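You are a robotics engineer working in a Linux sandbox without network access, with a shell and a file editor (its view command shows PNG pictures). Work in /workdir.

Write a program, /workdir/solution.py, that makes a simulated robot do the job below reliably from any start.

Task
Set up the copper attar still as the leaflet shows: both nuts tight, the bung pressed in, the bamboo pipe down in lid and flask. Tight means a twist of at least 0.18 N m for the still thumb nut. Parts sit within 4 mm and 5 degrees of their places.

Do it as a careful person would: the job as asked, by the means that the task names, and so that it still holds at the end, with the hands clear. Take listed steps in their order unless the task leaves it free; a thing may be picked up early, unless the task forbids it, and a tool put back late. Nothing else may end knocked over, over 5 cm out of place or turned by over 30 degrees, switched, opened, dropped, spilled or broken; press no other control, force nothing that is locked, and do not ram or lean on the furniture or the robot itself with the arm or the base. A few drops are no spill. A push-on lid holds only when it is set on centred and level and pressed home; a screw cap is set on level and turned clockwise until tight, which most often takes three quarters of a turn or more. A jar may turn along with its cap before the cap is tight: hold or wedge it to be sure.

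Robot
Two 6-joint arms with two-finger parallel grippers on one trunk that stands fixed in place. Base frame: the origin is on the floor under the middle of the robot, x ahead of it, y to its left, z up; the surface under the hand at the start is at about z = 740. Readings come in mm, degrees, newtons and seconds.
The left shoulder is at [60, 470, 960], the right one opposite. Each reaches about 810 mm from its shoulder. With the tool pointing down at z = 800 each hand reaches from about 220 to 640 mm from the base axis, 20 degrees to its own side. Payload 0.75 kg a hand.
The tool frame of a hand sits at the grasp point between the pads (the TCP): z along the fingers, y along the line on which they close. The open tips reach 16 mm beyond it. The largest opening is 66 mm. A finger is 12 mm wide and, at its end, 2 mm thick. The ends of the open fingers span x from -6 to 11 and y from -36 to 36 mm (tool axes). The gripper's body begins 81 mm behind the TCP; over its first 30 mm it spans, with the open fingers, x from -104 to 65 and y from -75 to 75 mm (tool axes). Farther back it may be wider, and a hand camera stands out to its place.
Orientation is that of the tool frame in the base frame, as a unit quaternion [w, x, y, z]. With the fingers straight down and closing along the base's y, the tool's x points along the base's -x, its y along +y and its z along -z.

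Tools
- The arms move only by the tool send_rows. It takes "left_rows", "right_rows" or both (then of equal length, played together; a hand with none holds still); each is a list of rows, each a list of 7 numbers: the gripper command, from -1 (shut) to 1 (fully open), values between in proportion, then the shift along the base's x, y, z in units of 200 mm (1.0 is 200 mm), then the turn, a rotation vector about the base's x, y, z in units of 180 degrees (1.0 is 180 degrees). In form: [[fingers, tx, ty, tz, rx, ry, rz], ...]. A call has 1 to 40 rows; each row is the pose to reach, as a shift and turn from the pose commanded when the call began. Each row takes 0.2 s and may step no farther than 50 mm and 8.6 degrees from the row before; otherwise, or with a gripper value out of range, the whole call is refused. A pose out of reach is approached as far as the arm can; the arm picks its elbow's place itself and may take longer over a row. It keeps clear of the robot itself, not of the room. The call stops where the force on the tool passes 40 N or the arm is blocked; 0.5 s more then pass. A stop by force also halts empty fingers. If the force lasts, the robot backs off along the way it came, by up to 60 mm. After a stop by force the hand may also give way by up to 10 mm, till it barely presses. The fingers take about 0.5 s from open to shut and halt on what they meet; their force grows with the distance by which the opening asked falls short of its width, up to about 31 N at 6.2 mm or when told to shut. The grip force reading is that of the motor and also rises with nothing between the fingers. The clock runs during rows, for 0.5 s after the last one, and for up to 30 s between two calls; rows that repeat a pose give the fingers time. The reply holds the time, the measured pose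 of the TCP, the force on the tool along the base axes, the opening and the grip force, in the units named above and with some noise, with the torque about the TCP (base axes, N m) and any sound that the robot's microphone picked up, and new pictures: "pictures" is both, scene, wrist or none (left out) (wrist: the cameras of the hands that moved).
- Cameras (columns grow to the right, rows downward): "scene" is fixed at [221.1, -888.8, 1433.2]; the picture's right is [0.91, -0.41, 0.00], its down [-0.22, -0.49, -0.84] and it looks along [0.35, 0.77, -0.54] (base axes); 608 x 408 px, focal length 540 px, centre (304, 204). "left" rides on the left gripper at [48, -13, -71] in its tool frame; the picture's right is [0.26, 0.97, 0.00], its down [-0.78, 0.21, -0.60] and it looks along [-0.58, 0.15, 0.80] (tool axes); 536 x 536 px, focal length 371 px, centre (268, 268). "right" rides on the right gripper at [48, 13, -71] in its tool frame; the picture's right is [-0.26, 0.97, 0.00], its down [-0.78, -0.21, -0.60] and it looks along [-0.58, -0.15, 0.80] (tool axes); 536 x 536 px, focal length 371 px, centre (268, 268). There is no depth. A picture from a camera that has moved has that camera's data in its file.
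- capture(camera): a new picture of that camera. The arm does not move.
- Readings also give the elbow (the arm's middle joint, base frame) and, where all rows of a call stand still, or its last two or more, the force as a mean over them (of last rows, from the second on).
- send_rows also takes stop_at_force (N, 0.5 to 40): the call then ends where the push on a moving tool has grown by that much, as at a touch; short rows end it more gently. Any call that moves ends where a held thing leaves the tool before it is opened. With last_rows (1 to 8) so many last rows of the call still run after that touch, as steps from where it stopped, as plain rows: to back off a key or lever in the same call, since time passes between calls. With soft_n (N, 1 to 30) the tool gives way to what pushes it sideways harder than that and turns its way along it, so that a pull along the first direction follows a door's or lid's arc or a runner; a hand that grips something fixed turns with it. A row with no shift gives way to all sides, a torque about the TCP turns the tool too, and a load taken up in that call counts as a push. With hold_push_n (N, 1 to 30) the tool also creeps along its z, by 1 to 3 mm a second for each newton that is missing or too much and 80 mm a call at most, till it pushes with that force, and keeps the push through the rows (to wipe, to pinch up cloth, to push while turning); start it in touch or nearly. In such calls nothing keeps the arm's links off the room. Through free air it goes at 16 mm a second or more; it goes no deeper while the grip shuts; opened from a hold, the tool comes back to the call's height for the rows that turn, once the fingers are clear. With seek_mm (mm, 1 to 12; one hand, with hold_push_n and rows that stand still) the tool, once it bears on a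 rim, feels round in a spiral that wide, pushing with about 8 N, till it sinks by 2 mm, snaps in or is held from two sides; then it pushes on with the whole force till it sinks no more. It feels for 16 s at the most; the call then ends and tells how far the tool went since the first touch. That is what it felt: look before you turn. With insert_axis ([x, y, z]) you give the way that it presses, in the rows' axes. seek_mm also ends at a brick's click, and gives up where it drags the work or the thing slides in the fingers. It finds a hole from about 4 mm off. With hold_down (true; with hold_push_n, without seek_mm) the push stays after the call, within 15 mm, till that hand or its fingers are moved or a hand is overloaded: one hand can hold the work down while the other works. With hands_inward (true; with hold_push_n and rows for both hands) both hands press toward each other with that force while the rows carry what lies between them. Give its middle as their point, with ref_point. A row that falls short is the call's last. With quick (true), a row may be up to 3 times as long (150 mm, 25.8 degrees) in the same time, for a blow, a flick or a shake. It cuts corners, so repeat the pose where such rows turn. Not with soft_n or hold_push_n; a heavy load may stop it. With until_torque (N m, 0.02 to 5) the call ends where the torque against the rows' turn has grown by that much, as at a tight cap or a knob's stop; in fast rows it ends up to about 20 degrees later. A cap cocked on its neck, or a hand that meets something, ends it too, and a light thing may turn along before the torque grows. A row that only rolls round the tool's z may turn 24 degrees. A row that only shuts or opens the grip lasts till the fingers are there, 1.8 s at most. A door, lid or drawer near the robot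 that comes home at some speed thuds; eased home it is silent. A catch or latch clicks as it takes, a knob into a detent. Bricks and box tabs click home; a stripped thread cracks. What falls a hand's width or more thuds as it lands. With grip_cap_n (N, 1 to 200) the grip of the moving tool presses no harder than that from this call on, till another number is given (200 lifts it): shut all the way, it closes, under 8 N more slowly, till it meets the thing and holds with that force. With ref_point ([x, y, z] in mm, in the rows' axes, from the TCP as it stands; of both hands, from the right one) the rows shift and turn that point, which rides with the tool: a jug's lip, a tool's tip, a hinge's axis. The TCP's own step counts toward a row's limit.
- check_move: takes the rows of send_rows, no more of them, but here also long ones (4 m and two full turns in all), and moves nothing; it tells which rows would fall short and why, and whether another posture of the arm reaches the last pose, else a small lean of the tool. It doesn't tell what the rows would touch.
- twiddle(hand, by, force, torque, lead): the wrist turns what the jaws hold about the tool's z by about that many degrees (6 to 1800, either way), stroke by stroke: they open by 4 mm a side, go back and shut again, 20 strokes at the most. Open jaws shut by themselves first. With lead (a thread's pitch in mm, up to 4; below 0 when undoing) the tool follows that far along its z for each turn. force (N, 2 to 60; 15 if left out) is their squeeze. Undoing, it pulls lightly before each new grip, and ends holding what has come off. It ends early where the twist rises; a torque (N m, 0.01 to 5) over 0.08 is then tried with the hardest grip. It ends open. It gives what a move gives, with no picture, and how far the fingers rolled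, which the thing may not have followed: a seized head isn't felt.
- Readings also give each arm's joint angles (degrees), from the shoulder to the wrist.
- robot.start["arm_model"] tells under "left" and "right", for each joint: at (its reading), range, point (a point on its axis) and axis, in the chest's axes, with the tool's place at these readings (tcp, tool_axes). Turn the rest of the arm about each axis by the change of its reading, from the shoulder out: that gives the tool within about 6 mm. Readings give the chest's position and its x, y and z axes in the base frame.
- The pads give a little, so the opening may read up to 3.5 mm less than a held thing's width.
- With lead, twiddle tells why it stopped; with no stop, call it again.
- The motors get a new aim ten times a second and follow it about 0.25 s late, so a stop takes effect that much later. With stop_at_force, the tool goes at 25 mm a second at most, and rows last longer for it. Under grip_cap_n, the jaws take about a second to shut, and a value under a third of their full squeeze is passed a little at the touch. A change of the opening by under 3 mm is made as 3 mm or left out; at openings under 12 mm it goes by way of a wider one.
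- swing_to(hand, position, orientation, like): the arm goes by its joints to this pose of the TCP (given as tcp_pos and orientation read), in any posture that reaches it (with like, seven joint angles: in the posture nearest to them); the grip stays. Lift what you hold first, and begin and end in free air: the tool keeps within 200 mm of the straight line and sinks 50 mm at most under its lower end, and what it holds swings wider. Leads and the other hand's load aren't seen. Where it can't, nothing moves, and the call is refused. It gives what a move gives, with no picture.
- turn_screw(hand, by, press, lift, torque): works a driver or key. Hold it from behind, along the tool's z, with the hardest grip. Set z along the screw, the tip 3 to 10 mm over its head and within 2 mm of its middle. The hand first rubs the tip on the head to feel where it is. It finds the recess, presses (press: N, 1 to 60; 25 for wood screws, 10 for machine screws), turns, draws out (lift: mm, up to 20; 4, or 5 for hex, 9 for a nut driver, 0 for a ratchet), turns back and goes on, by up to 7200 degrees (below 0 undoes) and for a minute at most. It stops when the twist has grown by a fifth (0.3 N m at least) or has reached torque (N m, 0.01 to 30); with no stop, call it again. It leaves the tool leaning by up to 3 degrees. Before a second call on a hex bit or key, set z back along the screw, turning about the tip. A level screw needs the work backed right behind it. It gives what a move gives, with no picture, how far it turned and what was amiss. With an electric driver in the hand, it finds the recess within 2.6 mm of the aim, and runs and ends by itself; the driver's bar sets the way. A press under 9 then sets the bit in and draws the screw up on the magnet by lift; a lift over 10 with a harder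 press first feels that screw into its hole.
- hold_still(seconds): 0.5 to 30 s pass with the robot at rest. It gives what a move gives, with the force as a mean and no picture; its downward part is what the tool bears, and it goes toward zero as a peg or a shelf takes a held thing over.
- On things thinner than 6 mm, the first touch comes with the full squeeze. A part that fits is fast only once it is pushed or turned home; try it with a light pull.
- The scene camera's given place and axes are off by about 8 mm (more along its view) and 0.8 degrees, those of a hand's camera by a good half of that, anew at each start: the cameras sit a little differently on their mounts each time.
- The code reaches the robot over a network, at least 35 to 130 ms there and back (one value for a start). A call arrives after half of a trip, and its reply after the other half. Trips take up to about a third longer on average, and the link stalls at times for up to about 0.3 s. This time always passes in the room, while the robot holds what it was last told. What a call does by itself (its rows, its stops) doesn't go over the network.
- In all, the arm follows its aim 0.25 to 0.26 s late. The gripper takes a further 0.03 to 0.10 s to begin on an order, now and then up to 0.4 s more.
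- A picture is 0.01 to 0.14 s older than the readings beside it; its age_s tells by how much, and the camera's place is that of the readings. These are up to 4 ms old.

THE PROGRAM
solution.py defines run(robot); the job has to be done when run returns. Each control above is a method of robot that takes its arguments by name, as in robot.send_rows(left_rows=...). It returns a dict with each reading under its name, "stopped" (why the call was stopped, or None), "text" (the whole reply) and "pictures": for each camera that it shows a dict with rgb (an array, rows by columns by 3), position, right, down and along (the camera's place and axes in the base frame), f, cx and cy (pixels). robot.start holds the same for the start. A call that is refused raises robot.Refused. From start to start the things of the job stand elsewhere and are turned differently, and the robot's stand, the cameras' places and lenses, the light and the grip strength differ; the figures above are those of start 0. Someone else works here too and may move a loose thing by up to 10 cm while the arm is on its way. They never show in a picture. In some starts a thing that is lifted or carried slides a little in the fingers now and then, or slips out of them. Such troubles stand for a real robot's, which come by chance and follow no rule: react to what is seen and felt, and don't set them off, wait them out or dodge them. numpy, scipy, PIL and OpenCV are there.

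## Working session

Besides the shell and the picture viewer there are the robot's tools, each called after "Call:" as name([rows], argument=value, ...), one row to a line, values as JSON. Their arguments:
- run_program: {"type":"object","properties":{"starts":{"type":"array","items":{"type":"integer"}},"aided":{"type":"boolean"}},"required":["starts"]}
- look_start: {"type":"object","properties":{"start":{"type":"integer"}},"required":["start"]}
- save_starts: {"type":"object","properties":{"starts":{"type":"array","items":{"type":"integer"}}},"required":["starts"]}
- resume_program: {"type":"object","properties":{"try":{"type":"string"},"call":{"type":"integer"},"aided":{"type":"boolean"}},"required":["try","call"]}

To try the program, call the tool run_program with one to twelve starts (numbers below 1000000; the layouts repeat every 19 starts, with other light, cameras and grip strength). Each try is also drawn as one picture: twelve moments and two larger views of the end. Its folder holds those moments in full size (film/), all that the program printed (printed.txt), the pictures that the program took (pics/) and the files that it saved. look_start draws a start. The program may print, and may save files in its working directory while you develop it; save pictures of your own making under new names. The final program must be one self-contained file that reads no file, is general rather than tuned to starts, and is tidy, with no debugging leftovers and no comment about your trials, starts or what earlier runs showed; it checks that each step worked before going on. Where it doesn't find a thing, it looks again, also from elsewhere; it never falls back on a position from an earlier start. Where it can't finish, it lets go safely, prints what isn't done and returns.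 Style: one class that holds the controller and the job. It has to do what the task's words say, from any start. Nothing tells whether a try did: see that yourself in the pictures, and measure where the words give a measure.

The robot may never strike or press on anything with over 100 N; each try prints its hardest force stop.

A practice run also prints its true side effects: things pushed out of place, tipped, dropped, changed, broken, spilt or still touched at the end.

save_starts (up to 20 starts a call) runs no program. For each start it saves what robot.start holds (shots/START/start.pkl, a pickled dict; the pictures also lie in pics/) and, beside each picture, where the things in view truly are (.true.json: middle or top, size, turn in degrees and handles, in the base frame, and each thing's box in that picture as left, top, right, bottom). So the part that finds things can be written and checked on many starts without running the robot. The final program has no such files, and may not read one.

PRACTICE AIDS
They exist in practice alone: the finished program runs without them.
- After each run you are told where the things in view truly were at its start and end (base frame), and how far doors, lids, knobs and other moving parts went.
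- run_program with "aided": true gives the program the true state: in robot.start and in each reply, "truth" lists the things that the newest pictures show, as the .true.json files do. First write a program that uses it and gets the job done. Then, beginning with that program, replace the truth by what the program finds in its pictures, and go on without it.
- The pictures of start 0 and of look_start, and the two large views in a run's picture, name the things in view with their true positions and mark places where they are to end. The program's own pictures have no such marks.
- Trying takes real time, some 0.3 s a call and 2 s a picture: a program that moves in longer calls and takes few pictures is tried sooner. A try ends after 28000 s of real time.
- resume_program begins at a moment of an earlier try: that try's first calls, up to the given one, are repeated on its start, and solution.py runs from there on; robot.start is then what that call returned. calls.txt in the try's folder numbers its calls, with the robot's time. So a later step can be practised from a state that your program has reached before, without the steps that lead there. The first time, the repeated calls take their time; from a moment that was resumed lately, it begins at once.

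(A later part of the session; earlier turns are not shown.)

View /workdir/v/m.png

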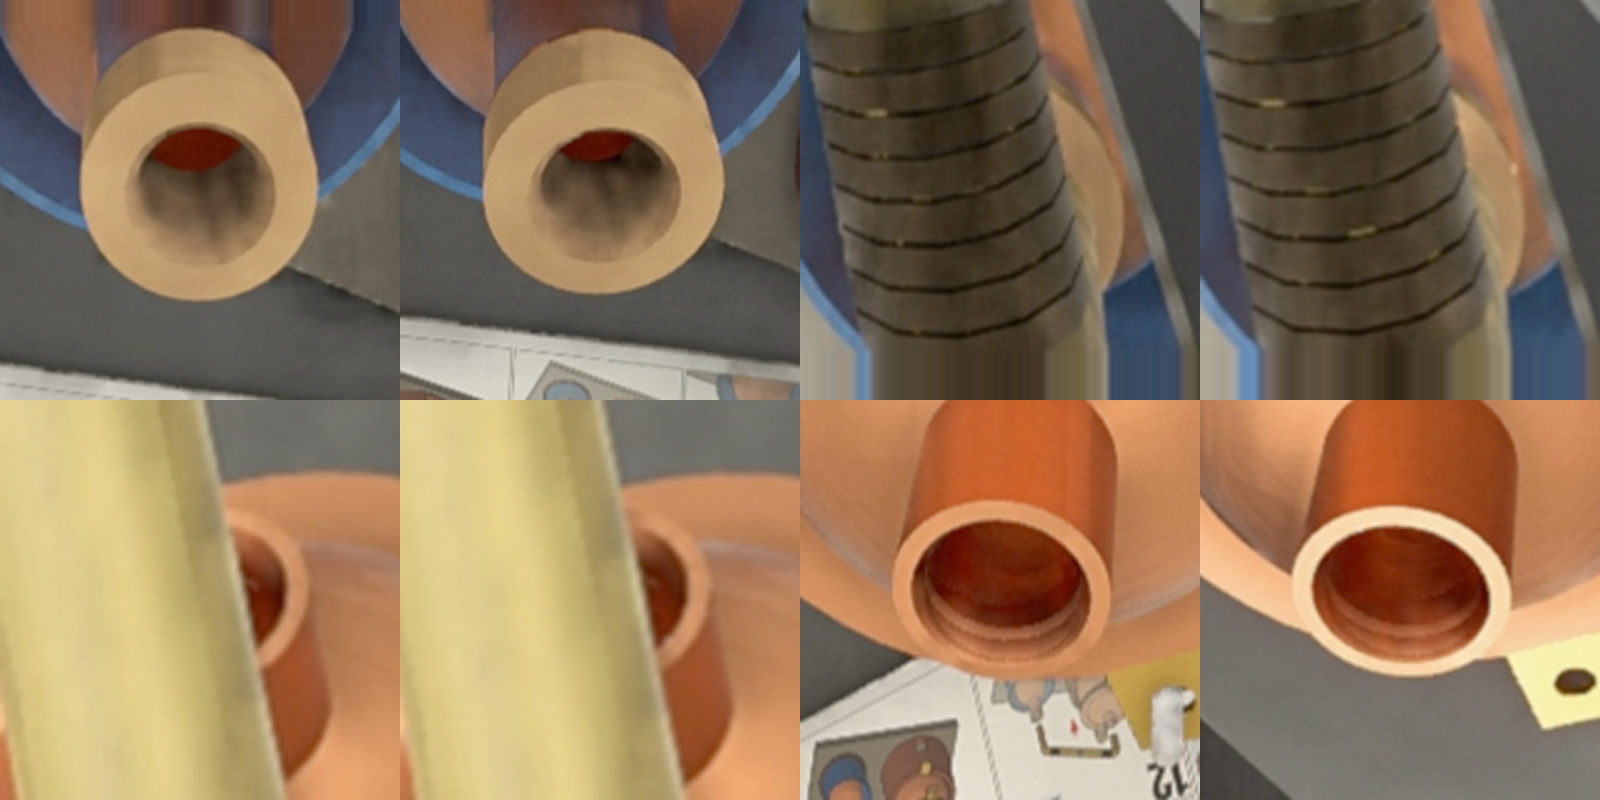

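```bash
cd /workdir; wc -l src/*.py; cat src/e_*.py src/f_*.py
```

```text
  159 src/a_math.py
  203 src/b_parts.py
  187 src/c_pictures.py
   89 src/d_room.py
  116 src/e_job_data.py
  235 src/f_class_move.py
  399 src/g_class_see.py
  320 src/h_class_work.py
  119 src/i_class_job.py
    3 src/z_run.py
 1830 total
# ---------------------------------------------------------------- the job

# Arm poses, as reach_pose takes them.
PARKED = (-10, 270, 1090, 0, 0)
FACING_WALL = ((0, 540, 1080, 52, 0), (12, 520, 1130, 58, 0), (-12, 520, 1130, 58, 0))
SURVEY = ((0, 520, 1120, 20, -150), (30, 480, 960, 25, -150), (10, 460, 1120, 20, -130),
          (-15, 240, 1080, -15, -60), (10, 260, 1060, -15, 20), (60, 220, 1120, -10, 10),
          (50, 400, 960, 0, -20), (70, 420, 1080, -15, 70), (50, 560, 1040, 40, 120),
          (10, 600, 1100, 35, 150))
LANDMARKS = ("stove", "lid", "pot", "tub", "flask", "basket", "ring")
NUTS = ("nut 1", "nut 2")
STANDS_AT = {"pipe": (12,), "nut 1": (0, 10), "nut 2": (0, 10)}

# The share of an outline that has to agree with the pictures.
SEEN, SURE = 0.45, 0.7

# How freely a fit may shift and turn a thing, along and about x, y and z.
SLIDING = np.array([60, 60, 0, 0, 0, 30.0])
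PERCHED = np.array([0, 0, 5, 0, 0, 0.0])
TUMBLING = np.array([20, 20, 10, 40, 40, 40.0])
IN_FINGERS = np.array([2, 0.7, 2, 3, 6, 5.0])
IN_SEAT = np.array([4, 4, 4, 4, 4, 4.0])
ON_STUD = np.array([3, 3, 2, 1, 1, 0.0])
ROCKED = np.array([2, 4, 2, 1, 12, 2.0])
NUDGED = np.array([4, 4, 1, 0.5, 0.5, 2])


def grip(tips, width, on=SAME, spare=7.0, cost=0.0):
    """A place to hold a part: the height of the fingertips in a frame on it, and its width between them."""
    return Record(at=on @ shift(z=tips), width=width, opening=width + 2 * spare, cost=cost)


PIPE_BAR = shift(z=91.8) @ turn(Y, 10.5)
GRIPS = dict(
    burner=[grip(8, 43.5, spare=5), grip(21.5, 17, cost=2)],
    pot=[grip(82, 15, shift(y=54 * s)) for s in BOTH],
    sieve=[grip(68, 9.6)],
    basket=[grip(45, 19)],
    ring=[grip(1.5, 10.8, shift(y=55.6 * s), spare=5) for s in BOTH],
    lid=[grip(35, 26)],
    nut=[grip(7.5, 25.5, spare=5)],
    tub=[grip(0, 3.2, shift(0, 55.7 * s, 44) @ turn(X, -7.5 * s)) for s in BOTH],
    flask=[grip(98, 29.5, spare=9)],
    bung=[grip(13.5, 34, spare=6)],
    pipe=[grip(-9, 16, PIPE_BAR @ shift(x) @ turn(X, roll) @ turn(Z, flip), cost=x / 10)
          for x in (0, 40) for roll in (-40, -20, 0, 20, 40) for flip in (0, 180)])
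GRIP_TILTS = np.arange(-70, 71, 5)
GRIP_YAWS = np.arange(0, 360, 10)


def seat(base, at, gate, play, top=None, keys=((0, 0, 0),), short=0.0, proud=0.0):
    """Where a part belongs on another.

    Gate and top are heights over that place: at the gate the part's key points thread in, with
    so much play, and below the top it can't come in sideways. It is let go short of the place
    where the fingers can't follow it down, and may stand proud till it is screwed or pressed home.
    """
    return Record(base=base, at=at, gate=gate, play=play, top=top or gate, keys=np.array(keys, float),
                  short=short, proud=proud)


# The leaflet's steps, in their order.
SEATS = {
    "burner": seat("stove", shift(FIRE_X, 0, 15), 4.5, 2, top=80),
    "pot": seat("stove", shift(FIRE_X, 0, 55), 12, 2.5, top=35, keys=[(0, 70 * s, 30) for s in BOTH]),
    "sieve": seat("pot", shift(z=4), 78, 3, top=110),
    "basket": seat("sieve", shift(z=20.3), 70, 3, top=90),
    "ring": seat("pot", shift(z=93.2), 6.5, 1.4, top=20, short=4.2),
    "lid": seat("pot", shift(z=101.2), 20, 1, keys=[(0, STUD_Y * s, 0) for s in BOTH]),
    "nut 1": seat("pot", shift(0, STUD_Y, 104.2), 17, 1, short=6.5, proud=9),
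    "nut 2": seat("pot", shift(0, -STUD_Y, 104.2), 17, 1, short=6.5, proud=9),
    "tub": seat("stove", shift(TUB_X, 0, 14), 7, 2),
    "flask": seat("tub", shift(z=4), 6.5, 2, top=60),
    "bung": seat("flask", shift(z=113.2), 12, 1, proud=6),
    "pipe": seat("bung", shift(-LEG_X, 0, 6), 20, 1.6, keys=[(LEG_X, 0, 0), (-LEG_X, 0, 56)])}
# Parts that shift as one once they are in place.
STACKS = (("pot", "sieve", "basket", "ring", *NUTS), ("flask", "bung"))
HOVER, CRUISING = 20, TABLE + 155
ATTEMPTS = 6
PRESS_FORCE = 32
FINGERTIPS = np.array([(3, 15 * s, 14) for s in BOTH])
HANGING = turn(Y, -0.8) @ DOWN @ shift(-3, 0, -13)  # the tool, with its wrist plumb over its pads
PITCH, TIGHT = 1.0, 0.18
EASY_TURNS, MOST_TURNS = 5, 14
STROKE_STEP, NUT_OPENING, NUT_SQUEEZE = 5, 34, 18


def grasps_of(name):
    """Every way to hold a part, by grip, tilt and yaw: the tool's pose on the part, and a cost."""
    alone, shape = shift(500, 0, TABLE + 300), shape_of(name)
    maps = height_maps([Record(shape=shape, pose=alone)] * (name != "pipe"))
    yaws = GRIP_YAWS[:1] if shape.period == 360 else GRIP_YAWS
    poses, costs = [], []
    for hold, tilt in itertools.product(GRIPS[name.split()[0]], GRIP_TILTS):
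        slant = np.radians(min(abs(tilt), 60))
        pad = shift(z=3 * np.cos(slant) + 5.5 * np.sin(slant))
        poses.append(turn(Z, yaws) @ hold.at @ pad @ turn(Y, -tilt) @ HANGING)
        costs.append(hold.cost + crowding(maps, alone @ poses[-1], body_points(0), hold.opening))
    layout = (-1, len(GRIP_TILTS), len(yaws))
    return np.reshape(poses, layout + (4, 4)), np.reshape(costs, layout)


def crowding(maps, poses, body, opening):
    """A cost for how near the hand comes to things at each pose."""
    for_body = {-2: np.inf, 0: 30, 2: 10, 4: 4, 6: 1.5, 10: 0.5, 16: 0}
    for_fingers = {-2: np.inf, 0: 8, 2: 3, 4: 1, 6: 0.4, 10: 0.1, 16: 0}
    margins = zip(clearance(maps, carried(poses, body)), clearance(maps, carried(poses, finger_points(opening)), False))
    return np.array([for_body[a] + for_fingers[b] for a, b in margins])


def best_by_symmetry(costs, period):
    """For each grasp, the least cost among those that the part's symmetry makes the same."""
    step = max(period // 10, 1)
    return np.min([np.roll(costs, k, axis=-1) for k in range(0, len(GRIP_YAWS), step)], axis=0)


class StillBuilder:
    """Moves the arms, keeps track of the parts and puts the still together."""

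    def __init__(self, robot):
        self.robot = robot
        self.reply = robot.start
        self.arms = [
            Record(name=name, side=side, body=body_points(side), error=np.zeros(18), foot=SAME, tip=SAME,
                   nominal=None, mount=None, lens=None, window=None, grey=None,
                   command=None, aim=None, slack=np.zeros(6), trim=np.zeros(6), drag=3.0, in_step=False,
                   parked=True, opening=66.0, held=None, in_hand=None, plan=None)
            for name, side in (("left", 1), ("right", -1))]
        self.things = {}
        self.built = ["stove"]
        self.searches = 0
        self.threads = {name: Record(turns=0.0, torques=[]) for name in NUTS}

    # ------------------------------------------------------------ moving

    def other(self, arm):
        return self.arms[arm is self.arms[0]]

    def reading(self, arm, what):
        return np.array(self.reply[f"{arm.name}_{what}"])

    def read_pose(self, arm):
        pose = shift(*self.reading(arm, "tcp_pos"))
        pose[:3, :3] = Rotation.from_quat(self.reading(arm, "orientation")[[1, 2, 3, 0]]).as_matrix()
        return pose

    def joints(self, arm):
        return joint_angles(arm.side, self.read_pose(arm))

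    def tool(self, arm, joints=None):
        """Where the tool truly is at these joint readings (by default: now)."""
        joints = self.joints(arm) if joints is None else joints
        return arm.foot @ tool_pose(arm.side, joints + arm.error[:6]) @ arm.tip

    @staticmethod
    def solve(arm, poses):
        """The joint readings at which the tool truly has these poses."""
        return joint_angles(arm.side, inverse(arm.foot) @ poses @ inverse(arm.tip)) - arm.error[:6]

    def swing(self, arm, joints):
        """An absolute move through free air, after which the commanded pose is known."""
        pose = tool_pose(arm.side, joints)
        orientation = Rotation.from_matrix(pose[:3, :3]).as_quat()[[3, 0, 1, 2]]
        self.reply = self.robot.swing_to(hand=arm.name, position=pose[:3, 3].tolist(),
                                         orientation=orientation.tolist())
        arm.command, arm.aim, arm.in_step = pose, self.joints(arm), True
        arm.trim = np.zeros(6)

    def send(self, arm, commands, **options):
        """Plays commanded poses as rows."""
        poses = [arm.command]
        for command in commands:
            poses += self.between(poses[-1], command, 40)
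        for first in range(1, len(poses), 20):
            batch = poses[first:first + 20]
            steps = [difference(pose, arm.command) / np.repeat([200, 180], 3) for pose in batch]
            rows = [[float(np.clip(arm.opening / 33 - 1, -1, 1)), *step.tolist()] for step in steps]
            self.reply = self.robot.send_rows(**{f"{arm.name}_rows": rows}, **options)
            arm.command = batch[-1]
            if arm.held:
                self.things[arm.held].pose = self.tool(arm) @ arm.in_hand
            if self.reply["stopped"] or "out of reach" in self.reply["text"]:
                reason = self.reply["stopped"] or "out of reach"
                arm.command, arm.aim, arm.in_step = self.read_pose(arm), self.joints(arm), False
                arm.held = None if "left the tool" in reason else arm.held
                raise RuntimeError(f"the {arm.name} arm stopped: {reason}")

    def follow(self, arm, path, rest=1, **options):
        """Goes through joint readings, a row for each, allowing for sag and friction."""
        commands = []
        for joints in path:
            arm.slack = np.clip(arm.slack + (joints - arm.aim) / 0.6, -1, 1)
            arm.aim = joints
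            sag, friction = servo_lag(joints)
            commands.append(tool_pose(arm.side, joints - sag + friction * arm.slack + arm.trim))
        self.send(arm, commands + commands[-1:] * rest, **options)

    @staticmethod
    def between(start, goal, pace):
        """Poses on the straight way to the goal, at most pace mm or a fifth as many degrees apart."""
        way = difference(goal, start)
        count = int(max(length(way[:3]), 5 * length(way[3:])) / pace) + 1
        return [about(start[:3, 3], motion(way * (k + 1) / count)) @ start for k in range(count)]

    def glide(self, arm, goal, pace=8, **options):
        """Moves the tool along a straight line, as far as the joints allow."""
        poses = np.array(self.between(self.tool(arm, arm.aim), goal, pace))
        self.follow(arm, np.clip(self.solve(arm, poses), JOINT_LOW - 2, JOINT_HIGH + 2), **options)

    def rise(self, arm, by, pace=6):
        self.glide(arm, shift(z=by) @ self.tool(arm, arm.aim), pace)

    def steer(self, arm, goal, keys):
        """Trims the joints towards a pose. The large joints move in jerks, so the wrist does the fine work."""
        joints = self.joints(arm)
        error, screws = self.solve(arm, goal) - joints, joint_screws(arm.side, joints + arm.error[:6])
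        sideways = [(screws[:, :3] + np.cross(screws[:, 3:], key))[:, :2] for key in apply(goal, keys)]
        effect = np.hstack([*sideways, 20 * screws[:, 3:]]).T
        reaches = [length((apply(pose, -HAND * UP) - shoulder(arm.side))[:2]) for pose in (goal, self.tool(arm))]
        change = error * np.repeat([abs(error[0]) > 0.2, np.ptp(reaches) > 2.5, 0], [1, 2, 3])
        change[3:] = np.linalg.lstsq(effect[:, 3:], effect @ (error - change), rcond=None)[0]
        arm.slack = np.where(change * arm.slack < -0.05, 0.2 * np.sign(change), arm.slack)
        arm.trim = np.clip(arm.trim + np.repeat([0.7, 0.5], 3) * change, -4, 4)

    def lower(self, arm, goal, end, keys, within=np.inf):
        """Lowers the tool to a height over a pose, or till it is borne; tells the height that it reached.

        On the way it steers its key points to within this distance of their plumb lines.
        """
        def offsets(joints=None):
            return apply(self.tool(arm, joints), keys) - apply(goal, keys)

        aimed, height, behind = offsets(arm.aim)[:, Z].mean(), offsets()[:, Z].mean(), 0.0
        for count in range(22):
            if -2.5 < height - end < 0.8 and length(offsets()[:, :2]).max() < within + 0.05 * count:
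                break
            if count and np.isfinite(within):
                self.steer(arm, shift(z=height) @ goal, keys)
            step = np.clip(min(height - end, max(0.6 * (height - end), 1.5)), -5, 3 if behind else 16 if count else 6)
            step *= not -2.5 < step < 0.8
            aimed -= step
            self.glide(arm, shift(z=aimed) @ goal, 4)
            before, height = height, offsets()[:, Z].mean()
            behind = behind + step - (before - height) if before - height < 0.6 * step and step > 0 else 0.0
            push = self.reading(arm, "wrist_force")[Z] - arm.drag
            DEBUG and print(" %.1f/%.1f%s" % (height, length(offsets()[:, :2]).max(), "!%d" % push if push > 1.5 else ""), end="")
            if behind > 12 or push > (2.5 if behind > 3 else 10):
                break
            if step > 5 and not behind and not arm.held:
                arm.drag += 0.3 * push
            if count > 2 and length(offsets()[:, :2].mean(axis=0)) > 15:
                raise RuntimeError(f"the {arm.name} hand is held off its way")
        DEBUG and print(" |", end="")
        return height

    def press(self, arm, force):
        """Bears straight down, ever harder, and eases off again; tells whether something snapped in.

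        Each joint is told to go as far ahead as its spring needs for a plumb force.
        """
        screws = joint_screws(arm.side, self.joints(arm) + arm.error[:6])
        sinking = -(screws[:, :3] + np.cross(screws[:, 3:], apply(self.tool(arm), FINGERTIPS).mean(axis=0)))[:, Z]
        ahead = np.degrees(sinking) / JOINT_STIFFNESS
        arm.aim, arm.slack = self.joints(arm), np.clip(sinking, -1, 1)
        snapped = False
        for newtons in np.linspace(5, force, 9):
            arm.trim = newtons * ahead
            self.follow(arm, [arm.aim], rest=3)
            DEBUG and print("   press %.0f" % newtons, np.round(self.tool(arm)[:3, 3] - self.tool(arm, arm.aim)[:3, 3], 1), self.reading(arm, "mean force"), self.reading(arm, "finger_gap"))
            if snapped or length(self.reading(arm, "wrist_force")) > 35:
                break
            snapped = "snap" in self.reply.get("heard", "")
        for share in (0.7, 0.5, 0.0):
            arm.trim = share * arm.trim
            self.follow(arm, [arm.aim])
        return snapped

    def set_fingers(self, arm, opening):
        arm.opening = opening
        self.send(arm, [arm.command] * 3)

    def limbs(self, arm):
        """The arm as things, which block views and ways."""
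        tool, gap = self.tool(arm), self.reading(arm, "finger_gap")
        return [Record(shape=FOREARM_SHAPE, pose=joint_frames(arm.side, self.joints(arm))[3]),
                Record(shape=HAND_SHAPE, pose=tool),
                *(Record(shape=FINGER_SHAPE, pose=tool @ turn(Z, angle) @ shift(y=gap / 2)) for angle in (0, 180))]

    def free_room(self, *left_out, beside=None):
        """Height maps of the table, without some things and with a wide berth round an arm."""
        things = [thing for name, thing in self.things.items() if name not in left_out]
        if beside and not beside.parked:
            things += [Record(shape=limb.shape, pose=shift(x, y) @ limb.pose)
                       for limb in self.limbs(beside)[:2] for x in (-20, 20) for y in (-20, 20)]
        return height_maps(things)

    def hand_clearance(self, arm, maps, poses, joints):
        """How clear the hand, its load and the forearm stay at each pose."""
        points = [arm.body, finger_points(self.reading(arm, "finger_gap") if arm.held else 66)]
        if arm.held:
            points.append(apply(arm.in_hand, self.things[arm.held].shape.points[::4]))
        return clearance(maps, np.hstack([carried(poses, np.vstack(points)), forearm_points(poses, joints)]))

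    def raised(self, arm, joints, height):
        """The posture with the tool lifted to a height, and drawn in where the arm is too short."""
        pose = self.tool(arm, joints)
        pose[Z, 3] = max(pose[Z, 3], height)
        inward = -turn(Z, joints[0])[:3, X]
        while self.solve(arm, pose)[2] < min(JOINT_LOW[2], joints[2] - 0.1):
            pose = shift(*inward * 3) @ pose
        return np.clip(self.solve(arm, pose), JOINT_LOW - 2, JOINT_HIGH + 2)

    def route(self, arm, goal, height, pace):
        """Joint readings, a row apart, that lead up to a height, across and down to the goal."""
        stops = np.array([arm.aim, self.raised(arm, arm.aim, height), self.raised(arm, goal, height), goal])
        path = []
        for start, end in zip(stops, stops[1:]):
            way = difference(self.tool(arm, end), self.tool(arm, start))
            extent = max(length(way[:3]), 5 * length(way[3:]), 4 * abs(end - start).max())
            even = np.linspace(0, 1, 2 + int(1.3 * extent / pace))[1:, None]
            path += list(start + (end - start) * (even - 0.05 * np.sin(2 * np.pi * even)))

    def travel(self, arm, goal, alone=True):
        """Takes the hand to a pose by the lowest route that keeps clear of things."""
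        if alone and not self.other(arm).held:
            self.park(self.other(arm))
        arm.parked = False
        if not arm.in_step:
            self.rise(arm, 50)
            self.swing(arm, arm.aim)
        maps, routes = self.free_room(arm.held, beside=self.other(arm)), []
        joints = np.clip(self.solve(arm, goal), JOINT_LOW - 2, JOINT_HIGH + 2)
        hanging = self.tool(arm)[Z, 3] - self.things[arm.held].pose[Z, 3] if arm.held else 0
        lowest = CRUISING + hanging if length((goal - self.tool(arm))[:2, 3]) > 60 else TABLE
        for height in np.arange(lowest, TABLE + 420, 40):
            path = np.vstack([arm.aim, self.route(arm, joints, height, 12)])
            kept = self.hand_clearance(arm, maps, np.array([self.tool(arm, q) for q in path]), path)
            steps = np.arange(len(kept))
            wanted = np.minimum(np.minimum(kept[0] + steps, kept[-1] + steps[::-1]) - 2, MARGINS[-1])
            routes.append((np.maximum(wanted - kept, 0).sum(), height))
            if routes[-1][0] == 0:
                break
        arm.trim = np.zeros(6)
        self.follow(arm, self.route(arm, joints, min(routes)[1], 24 if arm.held else 38))

    def park(self, arm):
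        if not arm.parked:
            self.travel(arm, reach_pose(arm.side, *PARKED), alone=False)
            arm.parked = True
```

```bash
cd /workdir; cat src/h_*.py
```

```text
    # ------------------------------------------------------------ planning

    def posture_costs(self, arm, maps, poses, stroke, opening):
        """How awkward each tool pose is, with a straight stroke upward from it (inf: impossible)."""
        joints, costs = self.solve(arm, poses), np.full(poses.shape[:-2], np.inf)
        room = np.minimum(joint_room(joints), joint_room(self.solve(arm, shift(z=stroke) @ poses)))
        tilt = lean(poses @ DOWN)
        able = (room > 0) & (tilt < 62)
        costs[able] = (tilt[able] / 22) ** 2 + 20 / (1 + room[able]) + crowding(maps, poses[able], arm.body, opening)
        costs[able] += np.where(clearance(maps, forearm_points(poses[able], joints[able])) < 10, np.inf, 0)
        return costs

    def grasp_costs(self, name, maps, poses, stroke):
        """Posture costs of a part's grasps, by arm, grip, tilt and yaw."""
        return np.array([[self.posture_costs(arm, maps, tools, stroke, hold.opening)
                          for tools, hold in zip(poses, GRIPS[name.split()[0]])] for arm in self.arms])

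    def seat_pose(self, name):
        under = SEATS[name].base
        base = self.things[under].pose if under in self.built else self.seat_pose(under)
        if name == "pipe":
            span = base[:3, 3] - apply(self.things["lid"].pose, 50 * UP)
            base = shift(*base[:3, 3]) @ turn(Z, np.degrees(np.arctan2(span[Y], span[X])))
        return base @ SEATS[name].at

    def free_spots(self, name, maps):
        """Places on the table with room to set a part down, spread over what the arms reach."""
        if name == "pipe":
            return [self.things["rack"].pose @ shift(z=STANDS_AT[name][0])] if "rack" in self.things else []
        room = cv2.distanceTransform((maps[0] < TABLE + 1).astype(np.uint8), cv2.DIST_L2, 5) * CELL
        needed = length(shape_of(name).points[:, :2]).max() + 10
        spots = []
        for x, y in itertools.product((230, 390), range(-560, 560, 160)):
            block_of = np.stack(np.meshgrid(x + np.arange(0, 160, 8), y + np.arange(0, 160, 8)), axis=-1).reshape(-1, 2)
            spare = np.minimum(room[map_cells(block_of)], block_of[:, X] - 190) - needed
            if spare.max() > 0:
                spots.append(shift(*block_of[np.minimum(spare, 50).argmax()], TABLE))
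        return spots

    def plan(self, name, aside=False):
        """Chooses arm and grasp for taking a part to its seat, or to a spot from where that works better."""
        thing, maps = self.things[name], self.free_room(name)
        if not thing.shape.period:
            level = np.cross(UP, thing.pose[:3, Z]) @ thing.pose[:3, :3]
            thing.pose = thing.pose @ turn(Z, np.degrees(np.arctan2(level[Y], level[X])))
        grasps, own = grasps_of(name)
        period = thing.shape.period
        picking = own + self.grasp_costs(name, maps, thing.pose @ grasps, 40)
        seated = shift(z=SEATS[name].short) @ self.seat_pose(name)
        placing = self.grasp_costs(name, maps, seated @ grasps, SEATS[name].top + HOVER)
        placing = best_by_symmetry(placing, period)
        options = [] if aside else [(picking + placing, None)]
        if aside or options[0][0].min() > picking.min() + placing.min() + 5 or np.isinf(options[0][0].min()):
            for spot in self.free_spots(name, maps):
                there = self.grasp_costs(name, maps, spot @ grasps, 40)
                for yaw in range(0, period % 360 or 1, 10):
                    turned_there = np.roll(there, -yaw // 10, axis=-1)
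                    onward = (own + turned_there + placing).min() - own.min() + 4
                    options.append((picking + best_by_symmetry(turned_there, period) + onward, spot @ turn(Z, yaw)))
        costs, spot = min(options, key=lambda option: option[0].min(), default=(np.array(np.inf), None))
        if np.isinf(costs.min()):
            raise RuntimeError(f"no grasp takes the {name} to its place")
        choice = np.unravel_index(costs.argmin(), costs.shape)
        return Record(arm=self.arms[choice[0]], hold=GRIPS[name.split()[0]][choice[1]],
                      grasp=grasps[choice[1:]], spot=spot, cost=costs.min())

    # ------------------------------------------------------------ handling

    def confirm(self, arm, name):
        """Looks at a part from where the hand is, and corrects its place."""
        before = self.things[name].pose
        if self.best_pose([self.photograph(arm)], name, [before], SLIDING, (10, 6, 4)) < SEEN:
            self.things[name].pose = before
            raise RuntimeError(f"the {name} isn't where it was")

    def approach(self, name, plan):
        plan.arm.plan, plan.arm.opening = plan, 66
        self.travel(plan.arm, shift(z=40) @ self.things[name].pose @ plan.grasp)
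        self.confirm(plan.arm, name)

    def take_hold(self, name, plan):
        arm = plan.arm
        self.approach(name, plan)
        arm.opening = plan.hold.opening
        self.lower(arm, self.things[name].pose @ plan.grasp, 6, FINGERTIPS, 2)
        self.confirm(arm, name)
        self.lower(arm, self.things[name].pose @ plan.grasp, 0, FINGERTIPS, 0.8)
        self.set_fingers(arm, plan.hold.width + 3)
        self.set_fingers(arm, 0)
        self.check_grip(arm, name, plan.hold)
        in_hand = inverse(self.tool(arm)) @ self.things[name].pose
        arm.held, arm.in_hand = name, shift(y=-apply(in_hand @ plan.grasp, FINGERTIPS)[:, Y].mean()) @ in_hand

    def pick(self, name, plan):
        self.take_hold(name, plan)
        self.rise(plan.arm, 40, 5)
        self.check_grip(plan.arm, name, plan.hold)

    def check_grip(self, arm, name, hold):
        if abs(self.reading(arm, "finger_gap") + 1.5 - hold.width) > 4.5:
            raise RuntimeError(f"the {name} isn't in the fingers")

    def let_go(self, arm, opening=0.0):
        gap = self.reading(arm, "finger_gap")
        arm.held = None
        self.set_fingers(arm, gap + 4)
        self.set_fingers(arm, max(opening, gap + 10))
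        self.rise(arm, 50)

    def stack(self, name, without=None):
        """A part, with those that shift along with it."""
        mates = [part for stack in STACKS if name in stack for part in stack]
        return [name] + [part for part in mates if part in self.built and part not in (name, without)]

    def measure(self, arm, bases):
        """Sees, with each camera at hand, where the held part and what it goes onto truly are."""
        views = [self.photograph(each) for each in self.arms if not each.parked]
        for base in bases:
            self.refit(views, self.stack(base), NUDGED)
        name, tool = arm.held, self.tool(arm)
        score = self.refit(views, [name], IN_FINGERS, tool @ shift(*FINGERTIPS.mean(axis=0)))
        if score < SEEN - 0.1:
            raise RuntimeError(f"the {name} doesn't show in the fingers")
        arm.in_hand = inverse(tool) @ self.things[name].pose

    def handiest(self, arm, goal, stroke, opening):
        """Of the turns that leave the held part the same at its goal, the one that suits the arm best."""
        spins = turn(Z, np.arange(0, 360, shape_of(arm.held).period or 5))
        costs = self.posture_costs(arm, self.free_room(arm.held), goal @ spins @ inverse(arm.in_hand), stroke, opening)
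        if np.isinf(costs.min()):
            raise RuntimeError(f"the {arm.held} sits too awkwardly in the fingers")
        return spins[costs.argmin()]

    def set_down(self, arm, spot):
        name, opening = arm.held, arm.plan.hold.opening
        spot = spot @ self.handiest(arm, spot, HOVER, opening)
        tool = spot @ inverse(arm.in_hand)
        self.travel(arm, shift(z=HOVER + 10) @ tool)
        self.check_grip(arm, name, arm.plan.hold)
        self.lower(arm, tool, 3, FINGERTIPS, 3)
        self.lower(arm, tool, -5, FINGERTIPS)
        self.let_go(arm, opening)
        self.things[name].pose = spot

    def near_seat(self, name):
        return SEATS[name].base in self.built and self.misfit(name)[0] < 6 and self.misfit(name)[1] < SEATS[name].gate - 2

    def misfit(self, name):
        """How far a part is from its seat: sideways, in height, and by its lean."""
        offset = inverse(self.seat_pose(name)) @ self.things[name].pose
        keys = SEATS[name].keys
        sideways = length((apply(offset, keys)[:, None] - keys)[..., :2]).min(axis=1).max()
        return sideways, (apply(offset, keys) - keys)[:, Z].mean(), lean(offset)

    def sits(self, name, short=0.0, within=3.5):
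        sideways, height, slant = self.misfit(name)
        DEBUG and print("  misfit %.1f z%.1f t%.1f" % (sideways, height, slant))
        return sideways < within and -3 < height < short + 2.5 and slant < 4

    def put_in(self, name, plan):
        """Threads the held part into its seat, and keeps hold of it till it is seen to be there."""
        arm, place = plan.arm, SEATS[name]
        bases = ["lid"] * (name in (*NUTS, "pipe")) + [place.base]
        hover = place.top + HOVER
        spin = self.handiest(arm, shift(z=place.short) @ self.seat_pose(name), hover, plan.hold.opening)

        def goal():
            return self.seat_pose(name) @ spin @ inverse(arm.in_hand)

        def down_to(height, within=np.inf):
            return self.lower(arm, goal(), height, apply(arm.in_hand, place.keys), within) < height + 2

        self.travel(arm, shift(z=hover) @ goal())
        self.check_grip(arm, name, plan.hold)
        self.look_at(name, [Record(arm=arm, joints=arm.aim)], elevation=25)
        for _ in range(5):
            self.measure(arm, bases)
            if place.play < 2:
                down_to(place.gate + 8, 1.5)
                self.measure(arm, bases)
            if down_to(place.gate + 2.5, 0.4 * place.play):
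                down_to(place.short, 1.2 if place.play >= 2 or place.short else np.inf)
            self.measure(arm, bases)
            if self.sits(name, max(place.proud, place.short)):
                return
            self.glide(arm, shift(z=hover - self.misfit(name)[1] + 4) @ self.tool(arm, arm.aim), 5)
            arm.trim = np.zeros(6)
        raise RuntimeError(f"the {name} doesn't go into its seat")

    def inspect(self, name, proud):
        """Looks at a part that has been let go; tells whether it is in its seat."""
        views = self.look_at(name, [self.photograph(arm) for arm in self.arms if not arm.parked])
        self.refit(views, self.stack(SEATS[name].base, name), NUDGED)
        score = self.refit(views, [name], IN_SEAT)
        return self.sits(name, proud) and score > SEEN

    def stroke_for(self, name, lowest):
        """The arm and the grasps, in turning order, that make the best stroke on a nut at this place."""
        maps, options = self.free_room(name), []
        for arm, tilt, skew in itertools.product(self.arms, np.arange(-45, 46, 2.5), (0, -10, 10)):
            grasps = turn(Z, -np.arange(0, 360, STROKE_STEP)) @ shift(z=10.5) @ turn(X, skew) @ turn(Y, -tilt) @ HANGING
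            poses = shift(*lowest) @ grasps
            costs = self.posture_costs(arm, maps, poses, 5, NUT_OPENING) + abs(tilt) / 5 + abs(skew) / 2
            joints = self.solve(arm, poses)
            costs[abs(joints - np.roll(joints, 1, axis=0)).max(axis=1) > 3 * STROKE_STEP] = np.inf
            for first in np.flatnonzero(np.isfinite(costs)):
                order = (first + np.arange(280 // STROKE_STEP)) % len(costs)
                total = np.maximum.accumulate(costs[order])[1:] + 800 / STROKE_STEP / np.arange(1, len(order))
                options.append((total.min(), arm, grasps[order[:total.argmin() + 2]]))
        cost, *choice = min(options, key=lambda option: option[0], default=[np.inf])
        if np.isinf(cost):
            raise RuntimeError(f"no hand can turn the {name}")
        return choice

    def clearest(self, arm, name, poses):
        """The first of the tool poses from which the lid hides least of a nut."""
        points = apply(self.things[name].pose, 1.3 * shape_of(name).points[::5])
        sights = ((pose @ arm.mount)[:3, 3] - points for pose in poses)
        return np.argmin([(first_hit(self.things["lid"], points, unit(sight)) < length(sight)).sum() for sight in sights])

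    def screw(self, name, turns=MOST_TURNS):
        """Turns a nut clockwise, stroke by stroke, till it has had so many turns in all or is tight."""
        nut, thread = self.things[name], self.threads[name]
        arm, stroke = self.stroke_for(name, nut.pose[:3, 3] - UP * max(self.misfit(name)[1], 0))

        def poses():
            return shift(*nut.pose[:3, 3]) @ stroke

        def swing_back(first, last):
            self.follow(arm, [arm.aim, *self.solve(arm, poses()[steps_between(first, last)])])

        at = watch = self.clearest(arm, name, poses())
        arm.opening, seen_at = 44, -1.0
        self.travel(arm, shift(z=25) @ poses()[watch])
        self.track_nut(arm, name)
        self.lower(arm, poses()[watch], 1, FINGERTIPS, 1.8)
        while thread.turns < turns and not self.is_tight(name):
            if thread.turns > seen_at + 0.4 or self.twists(name).max(initial=0) > TIGHT / 2:
                swing_back(at, watch)
                self.track_nut(arm, name)
                at, seen_at = watch, thread.turns
            if at:
                swing_back(at, 0)
            self.lower(arm, poses()[0], 1, FINGERTIPS, 1.8)
            at = self.turn_once(arm, name, poses()[:2 + int(360 * (turns - thread.turns) / STROKE_STEP)])
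            DEBUG and print(" end#%d %.2f" % (self.robot.n, thread.turns), np.round(self.tool(arm)[:3, 3] - poses()[at][:3, 3], 1), self.reading(arm, "finger_gap"), np.round(nut.pose[:3, 3], 1))
            arm.opening = NUT_OPENING + max(0, 10 - lean(stroke[0] @ DOWN) / 3)
        self.let_go(arm, arm.opening)

    def turn_once(self, arm, name, poses):
        """Grips a nut and turns it through the poses, feeling its twist; tells at which pose it ended.

        A nut that resists works its way out of the fingers, so they take a new grip each time it does.
        """
        thread, path, at = self.threads[name], self.solve(arm, poses), 0
        while at < len(path) - 1 and not self.is_tight(name):
            if at and self.twists(name)[-1] > TIGHT / 2:
                self.set_fingers(arm, NUT_OPENING)
            piece = path[at + 1:at + (4 if thread.turns > EASY_TURNS else 13)]
            arm.opening = NUT_SQUEEZE
            self.follow(arm, [arm.aim, *piece], rest=0)
            self.check_grip(arm, name, GRIPS["nut"][0])
            at += len(piece)
            thread.turns += len(piece) * STROKE_STEP / 360
            thread.torques.append(self.reading(arm, "torque")[Z])
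            DEBUG and print(" %.2f" % thread.torques[-1], end="")
        return at

    def twists(self, name):
        """The latest twists on a nut: the torque readings, less what they showed while it ran freely."""
        torques = self.threads[name].torques or [0.0]
        return np.array(torques[-8:]) - np.median(torques)

    def is_tight(self, name):
        """Whether a nut has borne well over the twist asked for, or has kept slipping in the hardest grip."""
        twists = self.twists(name)
        return twists.max() > 1.6 * TIGHT or twists[twists > TIGHT / 2].sum() > 3.5 * TIGHT

    def track_nut(self, arm, name):
        """Sees where a nut is now; pot and lid have slid along with it."""
        before = self.things[name].pose
        score = self.refit([self.photograph(arm)], [name], ON_STUD)
        moved = (self.things[name].pose - before)[:2, 3]
        if score < SEEN - 0.1 or length(moved) > 8:
            self.things[name].pose = before
            raise RuntimeError(f"the {name} isn't where it was")
        for part in (*self.stack(name)[1:], "lid"):
            self.things[part].pose = shift(*moved) @ self.things[part].pose

    def see_pot(self):
        """Sees how the closed pot hangs in the stove: it can slide along its lugs and rock about them."""
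        views = self.look_at("pot", [], 2, 35)
        parts = [*self.stack("pot"), "lid"]
        for name in parts[1:]:
            self.things[name].pose = self.seat_pose(name) @ shift(z=np.clip(self.misfit(name)[1], 0, 7 * (name in NUTS)))
        self.refit(views, ["stove"], NUDGED)
        self.refit(views, parts, ROCKED, self.things["pot"].pose @ shift(z=30))
        for name in ("lid", *NUTS):
            self.refit(views, [name], ON_STUD)

    def centre_pot(self):
        """Lifts the closed pot a little by its spout and sets it straight, if turning the nuts has shifted it."""
        for _ in range(4):
            self.see_pot()
            if self.sits("pot", short=3, within=2.5):
                return
            pot, seated = self.things["pot"].pose, self.seat_pose("pot")
            seated = seated @ turn(Z, 180 * round(heading(inverse(seated) @ pot) / 180))
            on_lid = inverse(self.things["lid"].pose) @ pot
            for part in self.stack("pot"):
                self.things[part].pose = seated @ inverse(pot) @ self.things[part].pose
            plan = self.plan("lid")
            arm = plan.arm
            self.take_hold("lid", plan)
            pot = arm.in_hand @ on_lid
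            for height in (9, -4):
                self.lower(arm, seated @ inverse(pot), height, apply(pot, SEATS["pot"].keys), 1.2)
            self.let_go(arm, plan.hold.opening)
        raise RuntimeError("the pot doesn't sit straight in the stove")
```

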